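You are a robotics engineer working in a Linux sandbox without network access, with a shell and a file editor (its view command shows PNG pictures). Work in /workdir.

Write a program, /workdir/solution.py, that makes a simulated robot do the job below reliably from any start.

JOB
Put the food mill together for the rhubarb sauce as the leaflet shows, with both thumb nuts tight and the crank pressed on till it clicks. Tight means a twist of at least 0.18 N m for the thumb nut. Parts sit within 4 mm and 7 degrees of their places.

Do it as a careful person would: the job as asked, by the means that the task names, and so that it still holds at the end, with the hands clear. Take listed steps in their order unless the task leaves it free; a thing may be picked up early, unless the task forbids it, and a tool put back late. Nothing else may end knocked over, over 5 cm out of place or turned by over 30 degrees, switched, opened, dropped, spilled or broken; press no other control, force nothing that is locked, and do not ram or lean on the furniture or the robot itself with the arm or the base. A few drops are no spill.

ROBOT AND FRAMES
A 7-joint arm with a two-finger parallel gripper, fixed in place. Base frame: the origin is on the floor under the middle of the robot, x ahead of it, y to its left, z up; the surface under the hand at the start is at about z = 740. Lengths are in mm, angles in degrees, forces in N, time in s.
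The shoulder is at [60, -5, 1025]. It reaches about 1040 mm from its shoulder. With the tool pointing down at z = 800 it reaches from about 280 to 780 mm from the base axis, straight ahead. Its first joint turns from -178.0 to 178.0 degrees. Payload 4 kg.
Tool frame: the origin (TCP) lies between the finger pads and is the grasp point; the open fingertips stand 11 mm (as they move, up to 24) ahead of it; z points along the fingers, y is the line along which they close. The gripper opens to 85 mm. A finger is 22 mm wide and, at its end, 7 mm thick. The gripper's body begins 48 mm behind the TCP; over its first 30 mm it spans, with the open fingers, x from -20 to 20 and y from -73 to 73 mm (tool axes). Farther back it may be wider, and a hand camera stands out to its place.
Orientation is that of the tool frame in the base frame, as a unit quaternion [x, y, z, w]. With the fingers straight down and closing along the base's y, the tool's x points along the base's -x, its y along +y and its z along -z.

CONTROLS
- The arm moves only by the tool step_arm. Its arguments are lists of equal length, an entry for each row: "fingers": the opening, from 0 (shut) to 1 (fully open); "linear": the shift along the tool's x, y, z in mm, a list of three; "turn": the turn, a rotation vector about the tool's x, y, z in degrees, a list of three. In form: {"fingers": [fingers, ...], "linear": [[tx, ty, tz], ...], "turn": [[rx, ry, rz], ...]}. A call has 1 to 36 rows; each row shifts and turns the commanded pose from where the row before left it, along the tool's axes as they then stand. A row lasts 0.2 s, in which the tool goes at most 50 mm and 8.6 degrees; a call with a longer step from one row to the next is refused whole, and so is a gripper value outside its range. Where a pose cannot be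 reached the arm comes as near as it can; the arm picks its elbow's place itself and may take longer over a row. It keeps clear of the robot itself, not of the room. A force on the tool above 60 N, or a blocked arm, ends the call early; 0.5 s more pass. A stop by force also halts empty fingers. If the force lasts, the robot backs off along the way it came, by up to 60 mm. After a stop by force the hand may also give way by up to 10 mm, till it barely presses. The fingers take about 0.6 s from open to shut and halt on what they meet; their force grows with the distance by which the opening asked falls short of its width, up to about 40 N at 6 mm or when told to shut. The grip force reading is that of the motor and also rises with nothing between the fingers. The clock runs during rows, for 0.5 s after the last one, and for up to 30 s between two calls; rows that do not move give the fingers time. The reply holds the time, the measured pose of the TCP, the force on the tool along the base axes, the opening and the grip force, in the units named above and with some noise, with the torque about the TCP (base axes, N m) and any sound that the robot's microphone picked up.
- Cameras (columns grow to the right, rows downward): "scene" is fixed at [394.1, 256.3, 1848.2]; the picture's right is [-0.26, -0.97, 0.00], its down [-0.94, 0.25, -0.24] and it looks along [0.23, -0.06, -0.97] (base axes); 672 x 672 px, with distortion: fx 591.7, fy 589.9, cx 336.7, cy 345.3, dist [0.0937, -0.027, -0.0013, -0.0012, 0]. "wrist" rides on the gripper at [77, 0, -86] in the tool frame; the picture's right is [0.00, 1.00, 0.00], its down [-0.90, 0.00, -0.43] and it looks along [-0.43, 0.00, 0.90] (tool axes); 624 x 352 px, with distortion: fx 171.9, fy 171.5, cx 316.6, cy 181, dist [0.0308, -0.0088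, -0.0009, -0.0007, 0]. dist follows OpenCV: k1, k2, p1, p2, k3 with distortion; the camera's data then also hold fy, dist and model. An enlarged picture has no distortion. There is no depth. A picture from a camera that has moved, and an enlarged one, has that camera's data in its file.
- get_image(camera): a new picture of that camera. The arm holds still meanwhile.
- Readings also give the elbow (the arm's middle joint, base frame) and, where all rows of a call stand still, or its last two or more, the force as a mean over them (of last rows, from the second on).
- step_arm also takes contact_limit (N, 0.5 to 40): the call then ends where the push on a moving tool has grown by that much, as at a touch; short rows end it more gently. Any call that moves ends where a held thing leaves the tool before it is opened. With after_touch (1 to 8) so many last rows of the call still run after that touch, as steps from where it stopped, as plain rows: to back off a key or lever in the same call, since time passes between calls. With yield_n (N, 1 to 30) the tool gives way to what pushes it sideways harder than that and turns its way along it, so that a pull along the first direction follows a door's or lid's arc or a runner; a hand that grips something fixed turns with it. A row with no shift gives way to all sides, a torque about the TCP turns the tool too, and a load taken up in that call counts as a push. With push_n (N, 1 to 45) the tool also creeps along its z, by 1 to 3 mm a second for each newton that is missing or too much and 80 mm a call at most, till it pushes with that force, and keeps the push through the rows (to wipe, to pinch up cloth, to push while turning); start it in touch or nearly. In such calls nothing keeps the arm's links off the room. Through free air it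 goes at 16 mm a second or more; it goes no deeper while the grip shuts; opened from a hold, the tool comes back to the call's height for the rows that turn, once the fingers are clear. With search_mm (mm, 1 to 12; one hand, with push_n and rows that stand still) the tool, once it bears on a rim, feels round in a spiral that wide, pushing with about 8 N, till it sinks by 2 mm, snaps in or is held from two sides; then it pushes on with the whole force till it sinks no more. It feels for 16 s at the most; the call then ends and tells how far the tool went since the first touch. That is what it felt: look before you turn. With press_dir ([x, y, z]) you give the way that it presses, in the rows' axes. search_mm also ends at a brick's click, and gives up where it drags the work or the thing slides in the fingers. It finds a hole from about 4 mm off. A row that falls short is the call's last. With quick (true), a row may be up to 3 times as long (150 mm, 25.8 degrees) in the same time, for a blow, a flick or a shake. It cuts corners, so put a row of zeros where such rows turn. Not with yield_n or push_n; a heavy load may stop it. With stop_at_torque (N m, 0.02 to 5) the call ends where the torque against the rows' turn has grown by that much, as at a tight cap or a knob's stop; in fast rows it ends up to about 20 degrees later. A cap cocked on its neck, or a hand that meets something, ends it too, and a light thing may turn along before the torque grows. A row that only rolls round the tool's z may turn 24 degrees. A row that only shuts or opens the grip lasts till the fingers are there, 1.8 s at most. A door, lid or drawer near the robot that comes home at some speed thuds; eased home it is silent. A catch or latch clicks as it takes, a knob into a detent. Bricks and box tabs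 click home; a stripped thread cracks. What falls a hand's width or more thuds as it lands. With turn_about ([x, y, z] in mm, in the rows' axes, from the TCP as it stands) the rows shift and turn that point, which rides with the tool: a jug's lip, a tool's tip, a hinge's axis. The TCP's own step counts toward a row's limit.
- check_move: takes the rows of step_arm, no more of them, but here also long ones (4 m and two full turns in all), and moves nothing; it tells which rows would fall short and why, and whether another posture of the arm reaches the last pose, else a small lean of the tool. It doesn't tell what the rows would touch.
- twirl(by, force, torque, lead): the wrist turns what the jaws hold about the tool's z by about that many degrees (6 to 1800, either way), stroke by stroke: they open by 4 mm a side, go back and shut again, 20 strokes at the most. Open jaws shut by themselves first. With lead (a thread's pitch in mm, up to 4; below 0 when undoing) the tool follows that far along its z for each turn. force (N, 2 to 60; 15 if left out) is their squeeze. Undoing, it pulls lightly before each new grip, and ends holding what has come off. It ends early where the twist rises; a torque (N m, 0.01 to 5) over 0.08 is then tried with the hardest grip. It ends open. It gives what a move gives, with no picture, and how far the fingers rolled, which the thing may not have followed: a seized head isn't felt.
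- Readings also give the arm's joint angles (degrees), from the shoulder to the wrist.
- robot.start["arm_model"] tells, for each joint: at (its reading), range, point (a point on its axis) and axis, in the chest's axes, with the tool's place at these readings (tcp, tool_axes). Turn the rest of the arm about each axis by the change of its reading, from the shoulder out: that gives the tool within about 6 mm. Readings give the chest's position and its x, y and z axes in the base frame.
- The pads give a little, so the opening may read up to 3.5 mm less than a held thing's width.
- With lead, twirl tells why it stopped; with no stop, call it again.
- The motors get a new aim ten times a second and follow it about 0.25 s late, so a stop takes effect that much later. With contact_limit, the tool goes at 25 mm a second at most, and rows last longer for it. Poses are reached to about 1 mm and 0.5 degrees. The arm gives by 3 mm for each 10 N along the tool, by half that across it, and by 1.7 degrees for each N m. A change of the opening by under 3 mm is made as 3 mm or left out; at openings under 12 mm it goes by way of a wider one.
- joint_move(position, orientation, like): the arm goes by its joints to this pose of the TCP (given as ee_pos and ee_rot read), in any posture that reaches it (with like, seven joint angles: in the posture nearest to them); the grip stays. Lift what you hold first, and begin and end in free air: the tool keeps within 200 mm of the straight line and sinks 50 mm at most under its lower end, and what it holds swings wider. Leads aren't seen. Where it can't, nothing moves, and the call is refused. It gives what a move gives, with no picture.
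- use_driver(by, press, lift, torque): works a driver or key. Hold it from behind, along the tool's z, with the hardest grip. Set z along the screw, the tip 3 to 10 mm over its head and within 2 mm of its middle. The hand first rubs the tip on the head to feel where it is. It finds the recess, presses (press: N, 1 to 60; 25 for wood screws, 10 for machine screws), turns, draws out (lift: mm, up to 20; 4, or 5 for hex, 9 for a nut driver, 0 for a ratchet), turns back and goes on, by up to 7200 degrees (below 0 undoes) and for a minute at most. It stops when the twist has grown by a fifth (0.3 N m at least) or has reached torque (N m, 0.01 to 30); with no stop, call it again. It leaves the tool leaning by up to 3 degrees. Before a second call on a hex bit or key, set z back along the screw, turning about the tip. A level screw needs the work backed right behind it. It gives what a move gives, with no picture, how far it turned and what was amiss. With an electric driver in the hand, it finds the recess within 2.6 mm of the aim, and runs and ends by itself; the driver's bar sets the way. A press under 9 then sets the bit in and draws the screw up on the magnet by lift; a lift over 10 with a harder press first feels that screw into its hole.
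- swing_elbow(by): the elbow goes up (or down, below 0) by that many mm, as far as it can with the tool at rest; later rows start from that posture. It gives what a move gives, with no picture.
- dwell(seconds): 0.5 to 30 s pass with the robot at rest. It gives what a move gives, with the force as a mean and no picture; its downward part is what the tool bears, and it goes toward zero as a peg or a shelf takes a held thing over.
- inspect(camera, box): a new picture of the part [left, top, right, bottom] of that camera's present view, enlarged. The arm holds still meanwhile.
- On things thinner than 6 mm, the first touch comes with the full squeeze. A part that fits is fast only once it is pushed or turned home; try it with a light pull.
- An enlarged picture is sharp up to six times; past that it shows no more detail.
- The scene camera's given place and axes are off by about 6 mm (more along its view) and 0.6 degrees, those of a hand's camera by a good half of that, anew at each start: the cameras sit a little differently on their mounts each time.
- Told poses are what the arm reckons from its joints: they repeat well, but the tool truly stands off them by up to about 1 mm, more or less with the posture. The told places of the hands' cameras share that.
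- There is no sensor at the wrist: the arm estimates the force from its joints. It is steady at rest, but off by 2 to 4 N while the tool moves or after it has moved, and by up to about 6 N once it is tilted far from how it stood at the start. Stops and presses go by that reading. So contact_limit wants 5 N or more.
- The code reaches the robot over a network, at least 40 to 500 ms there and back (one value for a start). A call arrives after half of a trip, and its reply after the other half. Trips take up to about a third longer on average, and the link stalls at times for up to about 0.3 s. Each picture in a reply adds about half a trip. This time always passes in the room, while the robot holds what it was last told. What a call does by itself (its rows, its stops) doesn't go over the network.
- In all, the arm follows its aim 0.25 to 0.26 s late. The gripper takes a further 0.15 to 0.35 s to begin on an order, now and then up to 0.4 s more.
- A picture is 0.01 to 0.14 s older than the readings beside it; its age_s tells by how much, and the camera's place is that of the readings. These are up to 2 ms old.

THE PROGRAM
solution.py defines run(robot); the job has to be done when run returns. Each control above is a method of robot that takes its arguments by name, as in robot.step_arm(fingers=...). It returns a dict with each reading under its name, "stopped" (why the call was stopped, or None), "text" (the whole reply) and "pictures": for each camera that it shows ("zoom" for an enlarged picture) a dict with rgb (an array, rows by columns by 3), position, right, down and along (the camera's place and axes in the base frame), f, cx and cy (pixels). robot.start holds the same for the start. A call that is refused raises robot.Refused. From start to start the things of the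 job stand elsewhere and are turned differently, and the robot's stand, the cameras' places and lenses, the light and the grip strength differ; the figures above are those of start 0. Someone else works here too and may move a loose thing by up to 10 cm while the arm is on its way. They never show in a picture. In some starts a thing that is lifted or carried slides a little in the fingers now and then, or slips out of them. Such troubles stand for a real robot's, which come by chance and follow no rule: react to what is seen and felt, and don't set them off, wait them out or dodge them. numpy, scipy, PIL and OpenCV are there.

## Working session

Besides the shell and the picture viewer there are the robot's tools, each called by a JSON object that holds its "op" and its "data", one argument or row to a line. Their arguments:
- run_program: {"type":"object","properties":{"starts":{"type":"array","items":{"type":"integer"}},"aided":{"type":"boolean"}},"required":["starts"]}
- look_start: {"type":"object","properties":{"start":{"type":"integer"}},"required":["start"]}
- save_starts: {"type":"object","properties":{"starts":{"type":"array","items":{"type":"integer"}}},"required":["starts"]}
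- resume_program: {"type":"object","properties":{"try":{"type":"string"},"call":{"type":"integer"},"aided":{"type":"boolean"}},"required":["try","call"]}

Start 0 reads:
clock: 0.0
ee_pos: [437.8, -142.4, 1072.5]
ee_rot: [0.0, 1.0, 0.0, 0.001]
contact_force: [0.0, 0.0, 0.0]
ft_torque: [0.0, 0.0, 0.0]
width: 85.0
gripper_force: 0.1
joint angles: [-2.6, 13.0, 23.6, 87.6, -5.2, 80.4, -153.6]
elbow: [157.0, -10.0, 1434.0]
chest position: [0.0, 0.1, 1024.7]
chest axes: [[1.0, 0.0004, 0.0], [-0.0004, 1.0, 0.0], [0.0, 0.0, 1.0]]
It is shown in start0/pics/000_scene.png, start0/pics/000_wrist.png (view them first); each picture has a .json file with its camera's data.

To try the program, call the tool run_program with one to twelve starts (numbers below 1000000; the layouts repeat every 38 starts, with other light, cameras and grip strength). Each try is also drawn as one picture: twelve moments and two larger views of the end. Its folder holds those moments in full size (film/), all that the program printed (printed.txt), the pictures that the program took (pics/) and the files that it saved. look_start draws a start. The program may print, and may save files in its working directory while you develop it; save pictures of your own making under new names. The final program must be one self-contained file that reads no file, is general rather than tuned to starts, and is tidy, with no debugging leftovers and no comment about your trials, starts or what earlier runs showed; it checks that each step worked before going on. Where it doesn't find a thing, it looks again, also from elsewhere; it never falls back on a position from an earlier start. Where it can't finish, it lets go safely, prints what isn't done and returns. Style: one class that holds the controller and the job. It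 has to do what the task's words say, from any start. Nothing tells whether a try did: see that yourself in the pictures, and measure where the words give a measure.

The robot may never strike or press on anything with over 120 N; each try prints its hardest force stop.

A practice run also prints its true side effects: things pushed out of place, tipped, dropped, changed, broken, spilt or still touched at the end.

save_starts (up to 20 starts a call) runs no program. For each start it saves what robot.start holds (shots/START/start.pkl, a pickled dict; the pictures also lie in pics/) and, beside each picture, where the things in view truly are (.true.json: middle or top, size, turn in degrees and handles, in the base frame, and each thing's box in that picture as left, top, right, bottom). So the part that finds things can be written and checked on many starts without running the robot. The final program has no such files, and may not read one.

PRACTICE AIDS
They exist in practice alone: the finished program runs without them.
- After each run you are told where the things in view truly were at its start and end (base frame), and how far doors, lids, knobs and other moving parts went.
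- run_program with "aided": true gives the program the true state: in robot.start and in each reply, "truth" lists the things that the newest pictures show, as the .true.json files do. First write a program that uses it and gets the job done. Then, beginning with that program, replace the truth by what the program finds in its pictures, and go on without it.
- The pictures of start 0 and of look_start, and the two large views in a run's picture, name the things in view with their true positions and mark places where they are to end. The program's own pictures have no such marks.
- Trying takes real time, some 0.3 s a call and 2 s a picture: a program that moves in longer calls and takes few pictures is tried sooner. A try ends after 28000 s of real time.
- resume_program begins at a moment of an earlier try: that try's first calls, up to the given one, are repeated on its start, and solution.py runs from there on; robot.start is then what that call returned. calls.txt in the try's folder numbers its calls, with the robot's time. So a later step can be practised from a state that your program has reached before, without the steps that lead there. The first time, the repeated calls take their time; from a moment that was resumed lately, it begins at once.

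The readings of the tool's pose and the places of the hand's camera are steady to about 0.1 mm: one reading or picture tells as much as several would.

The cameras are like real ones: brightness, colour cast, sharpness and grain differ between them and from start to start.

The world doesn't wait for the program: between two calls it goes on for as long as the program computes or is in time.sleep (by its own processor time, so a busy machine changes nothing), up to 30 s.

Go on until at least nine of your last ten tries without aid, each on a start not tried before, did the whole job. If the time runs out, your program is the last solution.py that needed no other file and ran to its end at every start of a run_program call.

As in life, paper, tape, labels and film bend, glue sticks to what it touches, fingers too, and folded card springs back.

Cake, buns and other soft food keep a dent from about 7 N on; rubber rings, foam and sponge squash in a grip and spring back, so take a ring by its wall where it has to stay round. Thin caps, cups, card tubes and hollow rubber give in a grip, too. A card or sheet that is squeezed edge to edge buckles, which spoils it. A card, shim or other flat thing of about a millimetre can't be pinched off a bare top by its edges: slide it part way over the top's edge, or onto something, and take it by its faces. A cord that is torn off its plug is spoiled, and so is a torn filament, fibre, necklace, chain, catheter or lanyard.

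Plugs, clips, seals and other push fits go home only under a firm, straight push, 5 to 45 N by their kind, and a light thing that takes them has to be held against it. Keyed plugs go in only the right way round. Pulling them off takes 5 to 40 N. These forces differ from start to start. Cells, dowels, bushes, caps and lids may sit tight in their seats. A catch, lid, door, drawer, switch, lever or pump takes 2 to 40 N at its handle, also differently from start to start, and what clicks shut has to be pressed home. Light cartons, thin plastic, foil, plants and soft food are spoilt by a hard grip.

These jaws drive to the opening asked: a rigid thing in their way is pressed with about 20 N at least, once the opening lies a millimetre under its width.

```bash
cd /workdir; ls -laR . | head -50; cat start0/pics/*.json; nproc; python3 -V
```

```text
.:
total 16
drwxr-xr-x  4 agent agent 4096 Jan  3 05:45 .
drwxr-xr-x 22 root  root  4096 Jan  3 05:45 ..
drwxr-xr-x  2 agent agent 4096 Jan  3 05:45 pics
drwxr-xr-x  3 agent agent 4096 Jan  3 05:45 start0

./pics:
total 8
drwxr-xr-x 2 agent agent 4096 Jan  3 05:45 .
drwxr-xr-x 4 agent agent 4096 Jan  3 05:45 ..

./start0:
total 12
drwxr-xr-x 3 agent agent 4096 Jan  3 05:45 .
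drwxr-xr-x 4 agent agent 4096 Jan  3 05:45 ..
drwxr-xr-x 2 agent agent 4096 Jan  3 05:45 pics

./start0/pics:
total 832
drwxr-xr-x 2 agent agent   4096 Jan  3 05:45 .
drwxr-xr-x 3 agent agent   4096 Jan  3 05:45 ..
-rw-r--r-- 1 agent agent    275 Jan  1  1970 000_scene.json
-rw-r--r-- 1 agent agent 542706 Jan  1  1970 000_scene.png
-rw-r--r-- 1 agent agent    275 Jan  1  1970 000_wrist.json
-rw-r--r-- 1 agent agent 290403 Jan  1  1970 000_wrist.png
{"position": [394.1, 256.3, 1848.2], "right": [-0.255, -0.9669, 0.0], "down": [-0.9385, 0.2475, -0.2406], "along": [0.2327, -0.0614, -0.9706], "f": 591.7, "cx": 336.7, "cy": 345.3, "fy": 589.9, "dist": [0.0937, -0.027, -0.0013, -0.0012, 0], "model": "radial", "age_s": 0.063}{"position": [359.9, -142.8, 1157.3], "right": [-0.0002, 1.0, -0.0016], "down": [0.9023, 0.0009, 0.4312], "along": [0.4312, -0.0014, -0.9023], "f": 171.9, "cx": 316.6, "cy": 181.0, "fy": 171.5, "dist": [0.0308, -0.0088, -0.0009, -0.0007, 0], "model": "radial", "age_s": 0.02}2
Python 3.13.15
```

View /workdir/start0/pics/000_scene.png

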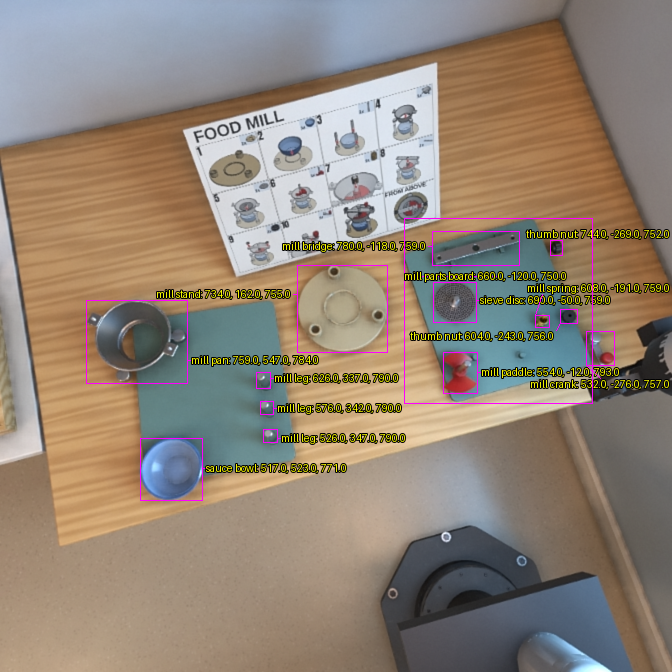

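View /workdir/start0/pics/000_wrist.png

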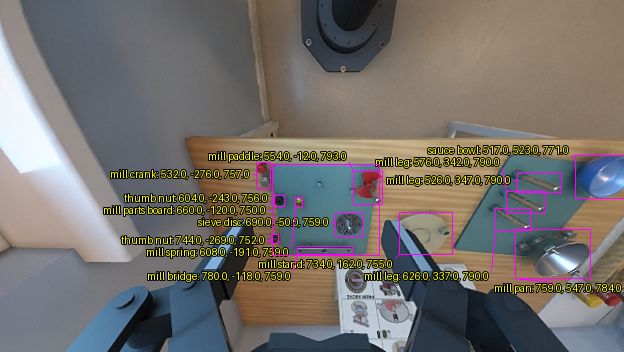

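```bash
cd /workdir; cat > solution.py <<'E'
import numpy as np
def run(robot):
    s=robot.start
    for k,v in s.items():
        if k!='pictures': print(k,v)
    for b in ([175,55,455,285],[185,110,305,210],[280,80,445,180],[200,175,330,280],[310,140,445,255],[80,285,200,395],[400,210,620,410],[290,255,395,360],[130,430,215,510],[235,360,300,460],[425,220,530,330],[520,230,625,375],[430,340,500,405]):
        r=robot.inspect(camera='scene',box=b)
        print(r['text'], {k:(v if k!='rgb' else v.shape) for k,v in r['pictures']['zoom'].items()})
E
```

```text
(no output)
```

{"op": "run_program", "data": {
  "starts": [0],
  "aided": true
}}

```text
start 0: the program ran to its end; ended at 3 s after 13 calls; force stops 0; side effects: none; picture: runs/001_start0/film.png
truly, at the start (base frame, mm): mill stand middle [734.0, 162.0, 755.0], turned -92.0 degrees; mill leg middle [526.0, 347.0, 790.0], turned 84.0 degrees; mill leg middle [576.0, 342.0, 790.0], turned 84.0 degrees; mill leg middle [626.0, 337.0, 790.0], turned 84.0 degrees; sauce bowl middle [517.0, 523.0, 771.0], turned 29.0 degrees; mill pan middle [759.0, 547.0, 784.0], turned 53.0 degrees; sieve disc middle [690.0, -50.0, 759.0], turned 91.0 degrees; mill paddle middle [554.0, -12.0, 793.0], turned 118.0 degrees; mill spring middle [608.0, -191.0, 759.0], turned 10.0 degrees; mill bridge middle [780.0, -118.0, 759.0], turned -89.0 degrees; thumb nut middle [604.0, -243.0, 756.0], turned -78.0 degrees; thumb nut middle [744.0, -269.0, 752.0], turned 175.0 degrees; mill crank middle [532.0, -276.0, 757.0], turned -179.0 degrees; mill parts board middle [660.0, -120.0, 750.0], turned -89.0 degrees
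truly, at the end (base frame, mm): mill stand middle [734.0, 162.0, 755.0], turned -92.0 degrees; mill leg middle [526.0, 347.0, 790.0], turned 84.0 degrees; mill leg middle [576.0, 342.0, 790.0], turned 84.0 degrees; mill leg middle [626.0, 337.0, 790.0], turned 84.0 degrees; sauce bowl middle [517.0, 523.0, 771.0], turned 29.0 degrees; mill pan middle [759.0, 547.0, 784.0], turned 53.0 degrees; sieve disc middle [690.0, -50.0, 759.0], turned 91.0 degrees; mill paddle middle [554.0, -12.0, 793.0], turned 118.0 degrees; mill spring middle [608.0, -191.0, 759.0], turned 10.0 degrees; mill bridge middle [780.0, -118.0, 759.0], turned -89.0 degrees; thumb nut middle [604.0, -243.0, 756.0], turned -78.0 degrees; thumb nut middle [744.0, -269.0, 752.0], turned 175.0 degrees; mill crank middle [532.0, -276.0, 757.0], turned -179.0 degrees; mill parts board middle [660.0, -120.0, 750.0], turned -89.0 degrees
59.1, 'cx': 132.9, 'cy': 1069.8, 'age_s': 0.099, 'rgb': (672, 672, 3)}
5.77 times; it has an f, cx and cy of its own {'position': array([ 394.1,  256.3, 1848.2]), 'right': array([-0.255 , -0.9669,  0.    ]), 'down': array([-0.9385,  0.2475, -0.2406]), 'along': array([ 0.2327, -0.0614, -0.9706]), 'f': 3413.0, 'cx': 1454.9, 'cy': 366.0, 'age_s': 0.079, 'rgb': (672, 672, 3)}
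3.12 times; it has an f, cx and cy of its own {'position': array([ 394.1,  256.3, 1848.2]), 'right': array([-0.255 , -0.9669,  0.    ]), 'down': array([-0.9385,  0.2475, -0.2406]), 'along': array([ 0.2327, -0.0614, -0.9706]), 'f': 1846.8, 'cx': -196.7, 'cy': 445.2, 'age_s': 0.078, 'rgb': (672, 672, 3)}
6.40 times; it has an f, cx and cy of its own {'position': array([ 394.1,  256.3, 1848.2]), 'right': array([-0.255 , -0.9669,  0.    ]), 'down': array([-0.9385,  0.2475, -0.2406]), 'along': array([ 0.2327, -0.0614, -0.9706]), 'f': 3785.2, 'cx': 298.7, 'cy': 577.6, 'age_s': 0.116, 'rgb': (672, 672, 3)}
8.03 times; it has an f, cx and cy of its own {'position': array([ 394.1,  256.3, 1848.2]), 'right': array([-0.255 , -0.9669,  0.    ]), 'down': array([-0.9385,  0.2475, -0.2406]), 'along': array([ 0.2327, -0.0614, -0.9706]), 'f': 4753.3, 'cx': 1638.7, 'cy': -658.6, 'age_s': 0.105, 'rgb': (672, 672, 3)}
6.73 times; it has an f, cx and cy of its own {'position': array([ 394.1,  256.3, 1848.2]), 'right': array([-0.255 , -0.9669,  0.    ]), 'down': array([-0.9385,  0.2475, -0.2406]), 'along': array([ 0.2327, -0.0614, -0.9706]), 'f': 3979.4, 'cx': 799.6, 'cy': -99.2, 'age_s': 0.074, 'rgb': (672, 672, 3)}
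6.13 times; it has an f, cx and cy of its own {'position': array([ 394.1,  256.3, 1848.2]), 'right': array([-0.255 , -0.9669,  0.    ]), 'down': array([-0.9385,  0.2475, -0.2406]), 'along': array([ 0.2327, -0.0614, -0.9706]), 'f': 3624.8, 'cx': -520.2, 'cy': 764.7, 'age_s': 0.064, 'rgb': (672, 672, 3)}
4.67 times; it has an f, cx and cy of its own {'position': array([ 394.1,  256.3, 1848.2]), 'right': array([-0.255 , -0.9669,  0.    ]), 'down': array([-0.9385,  0.2475, -0.2406]), 'along': array([ 0.2327, -0.0614, -0.9706]), 'f': 2763.0, 'cx': -748.4, 'cy': 533.4, 'age_s': 0.12, 'rgb': (672, 672, 3)}
9.71 times; it has an f, cx and cy of its own {'position': array([ 394.1,  256.3, 1848.2]), 'right': array([-0.255 , -0.9669,  0.    ]), 'down': array([-0.9385,  0.2475, -0.2406]), 'along': array([ 0.2327, -0.0614, -0.9706]), 'f': 5743.5, 'cx': -903.9, 'cy': 71.4, 'age_s': 0.062, 'rgb': (672, 672, 3)}
```

{"op": "save_starts", "data": {
  "starts": [0,1,2,3,4,5,6,7,8,9,10,11,12,13,14,15,16,17,18,19]
}}

```text
shots/0: start.pkl, pics/000_scene.true.json, pics/000_wrist.true.json
shots/1: start.pkl, pics/000_scene.true.json, pics/000_wrist.true.json
shots/2: start.pkl, pics/000_scene.true.json, pics/000_wrist.true.json
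shots/3: start.pkl, pics/000_scene.true.json, pics/000_wrist.true.json
shots/4: start.pkl, pics/000_scene.true.json, pics/000_wrist.true.json
shots/5: start.pkl, pics/000_scene.true.json, pics/000_wrist.true.json
shots/6: start.pkl, pics/000_scene.true.json, pics/000_wrist.true.json
shots/7: start.pkl, pics/000_scene.true.json, pics/000_wrist.true.json
shots/8: start.pkl, pics/000_scene.true.json, pics/000_wrist.true.json
shots/9: start.pkl, pics/000_scene.true.json, pics/000_wrist.true.json
shots/10: start.pkl, pics/000_scene.true.json, pics/000_wrist.true.json
shots/11: start.pkl, pics/000_scene.true.json, pics/000_wrist.true.json
shots/12: start.pkl, pics/000_scene.true.json, pics/000_wrist.true.json
shots/13: start.pkl, pics/000_scene.true.json, pics/000_wrist.true.json
shots/14: start.pkl, pics/000_scene.true.json, pics/000_wrist.true.json
shots/15: start.pkl, pics/000_scene.true.json, pics/000_wrist.true.json
shots/16: start.pkl, pics/000_scene.true.json, pics/000_wrist.true.json
shots/17: start.pkl, pics/000_scene.true.json, pics/000_wrist.true.json
shots/18: start.pkl, pics/000_scene.true.json, pics/000_wrist.true.json
shots/19: start.pkl, pics/000_scene.true.json, pics/000_wrist.true.json
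```

```bash
cd /workdir; ls -R runs/001_start0; head -c 9000 runs/001_start0/printed.txt; echo; cat shots/0/pics/000_scene.true.json
```

```text
runs/001_start0:
calls.txt
film
film.png
pics
printed.txt
solution.py

runs/001_start0/film:
00_0s.png
01_0s.png
02_0s.png
03_0s.png
04_0s.png
05_0s.png
06_3s.png
07_3s.png
08_3s.png
09_3s.png
10_3s.png
11_3s.png

runs/001_start0/pics:
000_scene.json
000_scene.png
000_wrist.json
000_wrist.png
001_zoom.json
001_zoom.png
002_zoom.json
002_zoom.png
003_zoom.json
003_zoom.png
004_zoom.json
004_zoom.png
005_zoom.json
005_zoom.png
006_zoom.json
006_zoom.png
007_zoom.json
007_zoom.png
008_zoom.json
008_zoom.png
009_zoom.json
009_zoom.png
010_zoom.json
010_zoom.png
011_zoom.json
011_zoom.png
012_zoom.json
012_zoom.png
013_zoom.json
013_zoom.png
stopped None
text clock: 0.0
ee_pos: [437.8, -142.4, 1072.5]
ee_rot: [0.0, 1.0, 0.0, 0.001]
contact_force: [0.0, 0.0, 0.0]
ft_torque: [0.0, 0.0, 0.0]
width: 85.0
gripper_force: 0.1
joint angles: [-2.6, 13.0, 23.6, 87.6, -5.2, 80.4, -153.6]
elbow: [157.0, -10.0, 1434.0]
chest position: [0.0, 0.1, 1024.7]
chest axes: [[1.0, 0.0004, 0.0], [-0.0004, 1.0, 0.0], [0.0, 0.0, 1.0]]
clock 0.0
ee_pos [437.8, -142.4, 1072.5]
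ee_rot [0.0, 1.0, 0.0, 0.001]
contact_force [0.0, 0.0, 0.0]
ft_torque [0.0, 0.0, 0.0]
width 85.0
gripper_force 0.1
joint angles [-2.6, 13.0, 23.6, 87.6, -5.2, 80.4, -153.6]
elbow [157.0, -10.0, 1434.0]
chest position [0.0, 0.1, 1024.7]
chest axes [[1.0, 0.0004, 0.0], [-0.0004, 1.0, 0.0], [0.0, 0.0, 1.0]]
truth [{'name': 'mill stand', 'centre': [734.0, 162.0, 755.0], 'size': [172.0, 172.0, 30.0], 'yaw': -92.0, 'tilt': 0, 'foot_top_z': [740.0, 770.0]}, {'name': 'mill leg', 'centre': [526.0, 347.0, 790.0], 'size': [14.0, 14.0, 85.0], 'yaw': 84.0, 'tilt': 0, 'foot_top_z': [748.0, 833.0]}, {'name': 'mill leg', 'centre': [576.0, 342.0, 790.0], 'size': [14.0, 14.0, 85.0], 'yaw': 84.0, 'tilt': 0, 'foot_top_z': [748.0, 833.0]}, {'name': 'mill leg', 'centre': [626.0, 337.0, 790.0], 'size': [14.0, 14.0, 85.0], 'yaw': 84.0, 'tilt': 0, 'foot_top_z': [748.0, 833.0]}, {'name': 'sauce bowl', 'centre': [517.0, 523.0, 771.0], 'size': [104.0, 101.0, 46.0], 'yaw': 29.0, 'tilt': 0, 'foot_top_z': [748.0, 794.0]}, {'name': 'mill pan', 'centre': [759.0, 547.0, 784.0], 'size': [168.0, 147.0, 72.0], 'yaw': 53.0, 'tilt': 0, 'foot_top_z': [748.0, 820.0]}, {'name': 'sieve disc', 'centre': [690.0, -50.0, 759.0], 'size': [82.0, 82.0, 23.0], 'yaw': 91.0, 'tilt': 0, 'foot_top_z': [748.0, 771.0]}, {'name': 'mill paddle', 'centre': [554.0, -12.0, 793.0], 'size': [76.0, 76.0, 91.0], 'yaw': 118.0, 'tilt': 0, 'foot_top_z': [748.0, 839.0]}, {'name': 'mill spring', 'centre': [608.0, -191.0, 759.0], 'size': [19.0, 18.0, 22.0], 'yaw': 10.0, 'tilt': 0, 'foot_top_z': [748.0, 770.0]}, {'name': 'mill bridge', 'centre': [780.0, -118.0, 759.0], 'size': [168.0, 22.0, 7.0], 'yaw': -89.0, 'tilt': 0, 'foot_top_z': [756.0, 763.0]}, {'name': 'thumb nut', 'centre': [604.0, -243.0, 756.0], 'size': [26.0, 26.0, 15.0], 'yaw': -78.0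, 'tilt': 0, 'foot_top_z': [748.0, 763.0]}, {'name': 'thumb nut', 'centre': [744.0, -269.0, 752.0], 'size': [26.0, 26.0, 15.0], 'yaw': 175.0, 'tilt': 90, 'foot_top_z': [735.0, 769.0]}, {'name': 'mill crank', 'centre': [532.0, -276.0, 757.0], 'size': [66.0, 22.0, 33.0], 'yaw': -179.0, 'tilt': 0, 'foot_top_z': [740.0, 773.0]}, {'name': 'mill parts board', 'centre': [660.0, -120.0, 750.0], 'size': [270.0, 310.0, 20.0], 'yaw': -89.0, 'tilt': 0, 'foot_top_z': [740.0, 760.0]}]
arm_model {'at': [-2.56, 13.01, 23.58, 87.57, -5.23, 80.43, -153.56], 'range': [[-175.0, 175.0], [-126.0, 126.0], [-175.0, 175.0], [2.0, 145.0], [-175.0, 175.0], [-117.0, 117.0], [-175.0, 175.0]], 'point': [[60.0, 0.0, -128.4], [59.8, -5.4, 0.0], [106.8, -13.9, 205.0], [156.8, -10.2, 409.4], [343.6, -96.1, 374.5], [437.2, -142.6, 357.0], [437.5, -142.5, 189.5]], 'axis': [[0.0, 0.0, 1.0], [0.0447, 0.999, 0.0], [-0.2249, 0.0101, -0.9743], [0.4304, 0.8982, -0.0901], [-0.8829, 0.4396, 0.1648], [0.4457, 0.8952, -0.0001], [-0.0012, 0.0007, 1.0]], 'slides': [False, False, False, False, False, False, False], 'tcp': [437.7, -142.6, 47.5], 'tool_axes': [[-1.0, 0.0005, -0.0012], [0.0005, 1.0, -0.0007], [0.0012, -0.0007, -1.0]]}
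2.42 times; it has an f, cx and cy of its own {'position': array([ 394.1,  256.3, 1848.2]), 'right': array([-0.255 , -0.9669,  0.    ]), 'down': array([-0.9385,  0.2475, -0.2406]), 'along': array([ 0.2327, -0.0614, -0.9706]), 'f': 1430.1, 'cx': 387.2, 'cy': 752.5, 'age_s': 0.096, 'rgb': (672, 672, 3)}
5.66 times; it has an f, cx and cy of its own {'position': array([ 394.1,  256.3, 1848.2]), 'right': array([-0.255 , -0.9669,  0.    ]), 'down': array([-0.9385,  0.2475, -0.2406]), 'along': array([ 0.2327, -0.0614, -0.9706]), 'f': 3346.2, 'cx': 847.7, 'cy': 1372.0, 'age_s': 0.095, 'rgb': (672, 672, 3)}
4.11 times; it has an f, cx and cy of its own {'position': array([ 394.1,  256.3, 1848.2]), 'right': array([-0.255 , -0.9669,  0.    ]), 'down': array([-0.9385,  0.2475, -0.2406]), 'along': array([ 0.2327, -0.0614, -0.9706]), 'f': 2432.6, 'cx': 230.8, 'cy': 1209.8, 'age_s': 0.074, 'rgb': (672, 672, 3)}
5.20 times; it has an f, cx and cy of its own {'position': array([ 394.1,  256.3, 1848.2]), 'right': array([-0.255 , -0.9669,  0.    ]), 'down': array([-0.9385,  0.2475, -0.2406]), 'along': array([ 0.2327, -0.0614, -0.9706]), 'f': 3078.4, 'cx': 706.1, 'cy': 945.6, 'age_s': 0.11, 'rgb': (672, 672, 3)}
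5.00 times; it has an f, cx and cy of its own {'position': array([ 394.1,  256.3, 1848.2]), 'right': array([-0.255 , -0.9669,  0.    ]), 'down': array([-0.9385,  0.2475, -0.2406]), 'along': array([ 0.2327, -0.0614, -0.9706]), 'f': 2959.1, 'cx': 132.9, 'cy': 1069.8, 'age_s': 0.099, 'rgb': (672, 672, 3)}
5.77 times; it has an f, cx and cy of its own {'position': array([ 394.1,  256.3, 1848.2]), 'right': array([-0.255 , -0.9669,  0.    ]), 'down': array([-0.9385,  0.2475, -0.2406]), 'along': array([ 0.2327, -0.0614, -0.9706]), 'f': 3413.0, 'cx': 1454.9, 'cy': 366.0, 'age_s': 0.079, 'rgb': (672, 672, 3)}
3.12 times; it has an f, cx and cy of its own {'position': array([ 394.1,  256.3, 1848.2]), 'right': array([-0.255 , -0.9669,  0.    ]), 'down': array([-0.9385,  0.2475, -0.2406]), 'along': array([ 0.2327, -0.0614, -0.9706]), 'f': 1846.8, 'cx': -196.7, 'cy': 445.2, 'age_s': 0.078, 'rgb': (672, 672, 3)}
6.40 times; it has an f, cx and cy of its own {'position': array([ 394.1,  256.3, 1848.2]), 'right': array([-0.255 , -0.9669,  0.    ]), 'down': array([-0.9385,  0.2475, -0.2406]), 'along': array([ 0.2327, -0.0614, -0.9706]), 'f': 3785.2, 'cx': 298.7, 'cy': 577.6, 'age_s': 0.116, 'rgb': (672, 672, 3)}
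8.03 times; it has an f, cx and cy of its own {'position': array([ 394.1,  256.3, 1848.2]), 'right': array([-0.255 , -0.9669,  0.    ]), 'down': array([-0.9385,  0.2475, -0.2406]), 'along': array([ 0.2327, -0.0614, -0.9706]), 'f': 4753.3, 'cx': 1638.7, 'cy': -658.6, 'age_s': 0.105, 'rgb': (672, 672, 3)}
6.73 times; it has an f, cx and cy of its own {'position': array([ 394.1,  256.3, 1848.2]), 'right': array([-0.255 , -0.9669,  0.    ]), 'down': array([-0.9385,  0.2475, -0.2406]), 'along': array([ 0.2327, -0.0614, -0.9706]), 'f': 3979.4, 'cx': 799.6, 'cy': -99.2, 'age_s': 0.074, 'rgb': (672, 672, 3)}
6.13 times; it has an f, cx and cy of its own {'position': array([ 394.1,  256.3, 1848.2]), 'right': array([-0.255 , -0.9669,  0.    ]), 'down': array([-0.9385,  0.2475, -0.2406]), 'along': array([ 0.2327, -0.0614, -0.9706]), 'f': 3624.8, 'cx': -520.2, 'cy': 764.7, 'age_s': 0.064, 'rgb': (672, 672, 3)}
4.67 times; it has an f, cx and cy of its own {'position': array([ 394.1,  256.3, 1848.2]), 'right': array([-0.255 , -0.9669,  0.    ]), 'down': array([-0.9385,  0.2475, -0.2406]), 'along': array([ 0.2327, -0.0614, -0.9706]), 'f': 2763.0, 'cx': -748.4, 'cy': 533.4, 'age_s': 0.12, 'rgb': (672, 672, 3)}
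9.71 times; it has an f, cx and cy of its own {'position': array([ 394.1,  256.3, 1848.2]), 'right': array([-0.255 , -0.9669,  0.    ]), 'down': array([-0.9385,  0.2475, -0.2406]), 'along': array([ 0.2327, -0.0614, -0.9706]), 'f': 5743.5, 'cx': -903.9, 'cy': 71.4, 'age_s': 0.062, 'rgb': (672, 672, 3)}

{"time_s": 0.0, "things": [{"name": "mill stand", "centre": [734.0, 162.0, 755.0], "size": [172.0, 172.0, 30.0], "yaw": -92.0, "tilt": 0, "foot_top_z": [740.0, 770.0], "box": [297, 265, 387, 352]}, {"name": "mill leg", "centre": [526.0, 347.0, 790.0], "size": [14.0, 14.0, 85.0], "yaw": 84.0, "tilt": 0, "foot_top_z": [748.0, 833.0], "box": [263, 429, 277, 442]}, {"name": "mill leg", "centre": [576.0, 342.0, 790.0], "size": [14.0, 14.0, 85.0], "yaw": 84.0, "tilt": 0, "foot_top_z": [748.0, 833.0], "box": [260, 401, 273, 414]}, {"name": "mill leg", "centre": [626.0, 337.0, 790.0], "size": [14.0, 14.0, 85.0], "yaw": 84.0, "tilt": 0, "foot_top_z": [748.0, 833.0], "box": [256, 372, 270, 388]}, {"name": "sauce bowl", "centre": [517.0, 523.0, 771.0], "size": [104.0, 101.0, 46.0], "yaw": 29.0, "tilt": 0, "foot_top_z": [748.0, 794.0], "box": [140, 438, 202, 500]}, {"name": "mill pan", "centre": [759.0, 547.0, 784.0], "size": [168.0, 147.0, 72.0], "yaw": 53.0, "tilt": 0, "foot_top_z": [748.0, 820.0], "box": [86, 300, 187, 383]}, {"name": "sieve disc", "centre": [690.0, -50.0, 759.0], "size": [82.0, 82.0, 23.0], "yaw": 91.0, "tilt": 0, "foot_top_z": [748.0, 771.0], "box": [433, 282, 476, 322]}, {"name": "mill paddle", "centre": [554.0, -12.0, 793.0], "size": [76.0, 76.0, 91.0], "yaw": 118.0, "tilt": 0, "foot_top_z": [748.0, 839.0], "box": [443, 352, 477, 393]}, {"name": "mill spring", "centre": [608.0, -191.0, 759.0], "size": [19.0, 18.0, 22.0], "yaw": 10.0, "tilt": 0, "foot_top_z": [748.0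, 770.0], "box": [535, 315, 549, 327]}, {"name": "mill bridge", "centre": [780.0, -118.0, 759.0], "size": [168.0, 22.0, 7.0], "yaw": -89.0, "tilt": 0, "foot_top_z": [756.0, 763.0], "box": [432, 231, 519, 265]}, {"name": "thumb nut", "centre": [604.0, -243.0, 756.0], "size": [26.0, 26.0, 15.0], "yaw": -78.0, "tilt": 0, "foot_top_z": [748.0, 763.0], "box": [560, 309, 577, 323]}, {"name": "thumb nut", "centre": [744.0, -269.0, 752.0], "size": [26.0, 26.0, 15.0], "yaw": 175.0, "tilt": 90, "foot_top_z": [735.0, 769.0], "box": [550, 240, 562, 255]}, {"name": "mill crank", "centre": [532.0, -276.0, 757.0], "size": [66.0, 22.0, 33.0], "yaw": -179.0, "tilt": 0, "foot_top_z": [740.0, 773.0], "box": [586, 331, 614, 365]}, {"name": "mill parts board", "centre": [660.0, -120.0, 750.0], "size": [270.0, 310.0, 20.0], "yaw": -89.0, "tilt": 0, "foot_top_z": [740.0, 760.0], "box": [404, 218, 592, 403]}]}
```

View /workdir/runs/001_start0/pics/001_zoom.png

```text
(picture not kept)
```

```bash
cd /workdir; cat > mont.py <<'E'
import sys
from PIL import Image
def mont(out,cols,files,sc=1):
    ims=[Image.open(f).convert('RGB') for f in files]
    ims=[i.resize((int(i.width*sc),int(i.height*sc)),Image.LANCZOS) for i in ims]
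    w=max(i.width for i in ims);h=max(i.height for i in ims)
    M=Image.new('RGB',(w*cols,h*((len(ims)+cols-1)//cols)))
    for k,i in enumerate(ims): M.paste(i,(w*(k%cols),h*(k//cols)))
    M.save(out)
if __name__=='__main__':
    mont(sys.argv[1],int(sys.argv[2]),sys.argv[4:],float(sys.argv[3]))
E
p=runs/001_start0/pics; python3 mont.py pics/a.png 2 1 $p/00[2-5]_zoom.png;  python3 mont.py pics/b.png 2 1 $p/00[6-8]_zoom.png $p/010_zoom.png; python3 mont.py pics/c.png 2 1 $p/009_zoom.png $p/01[1-3]_zoom.png
```

```text
(no output)
```

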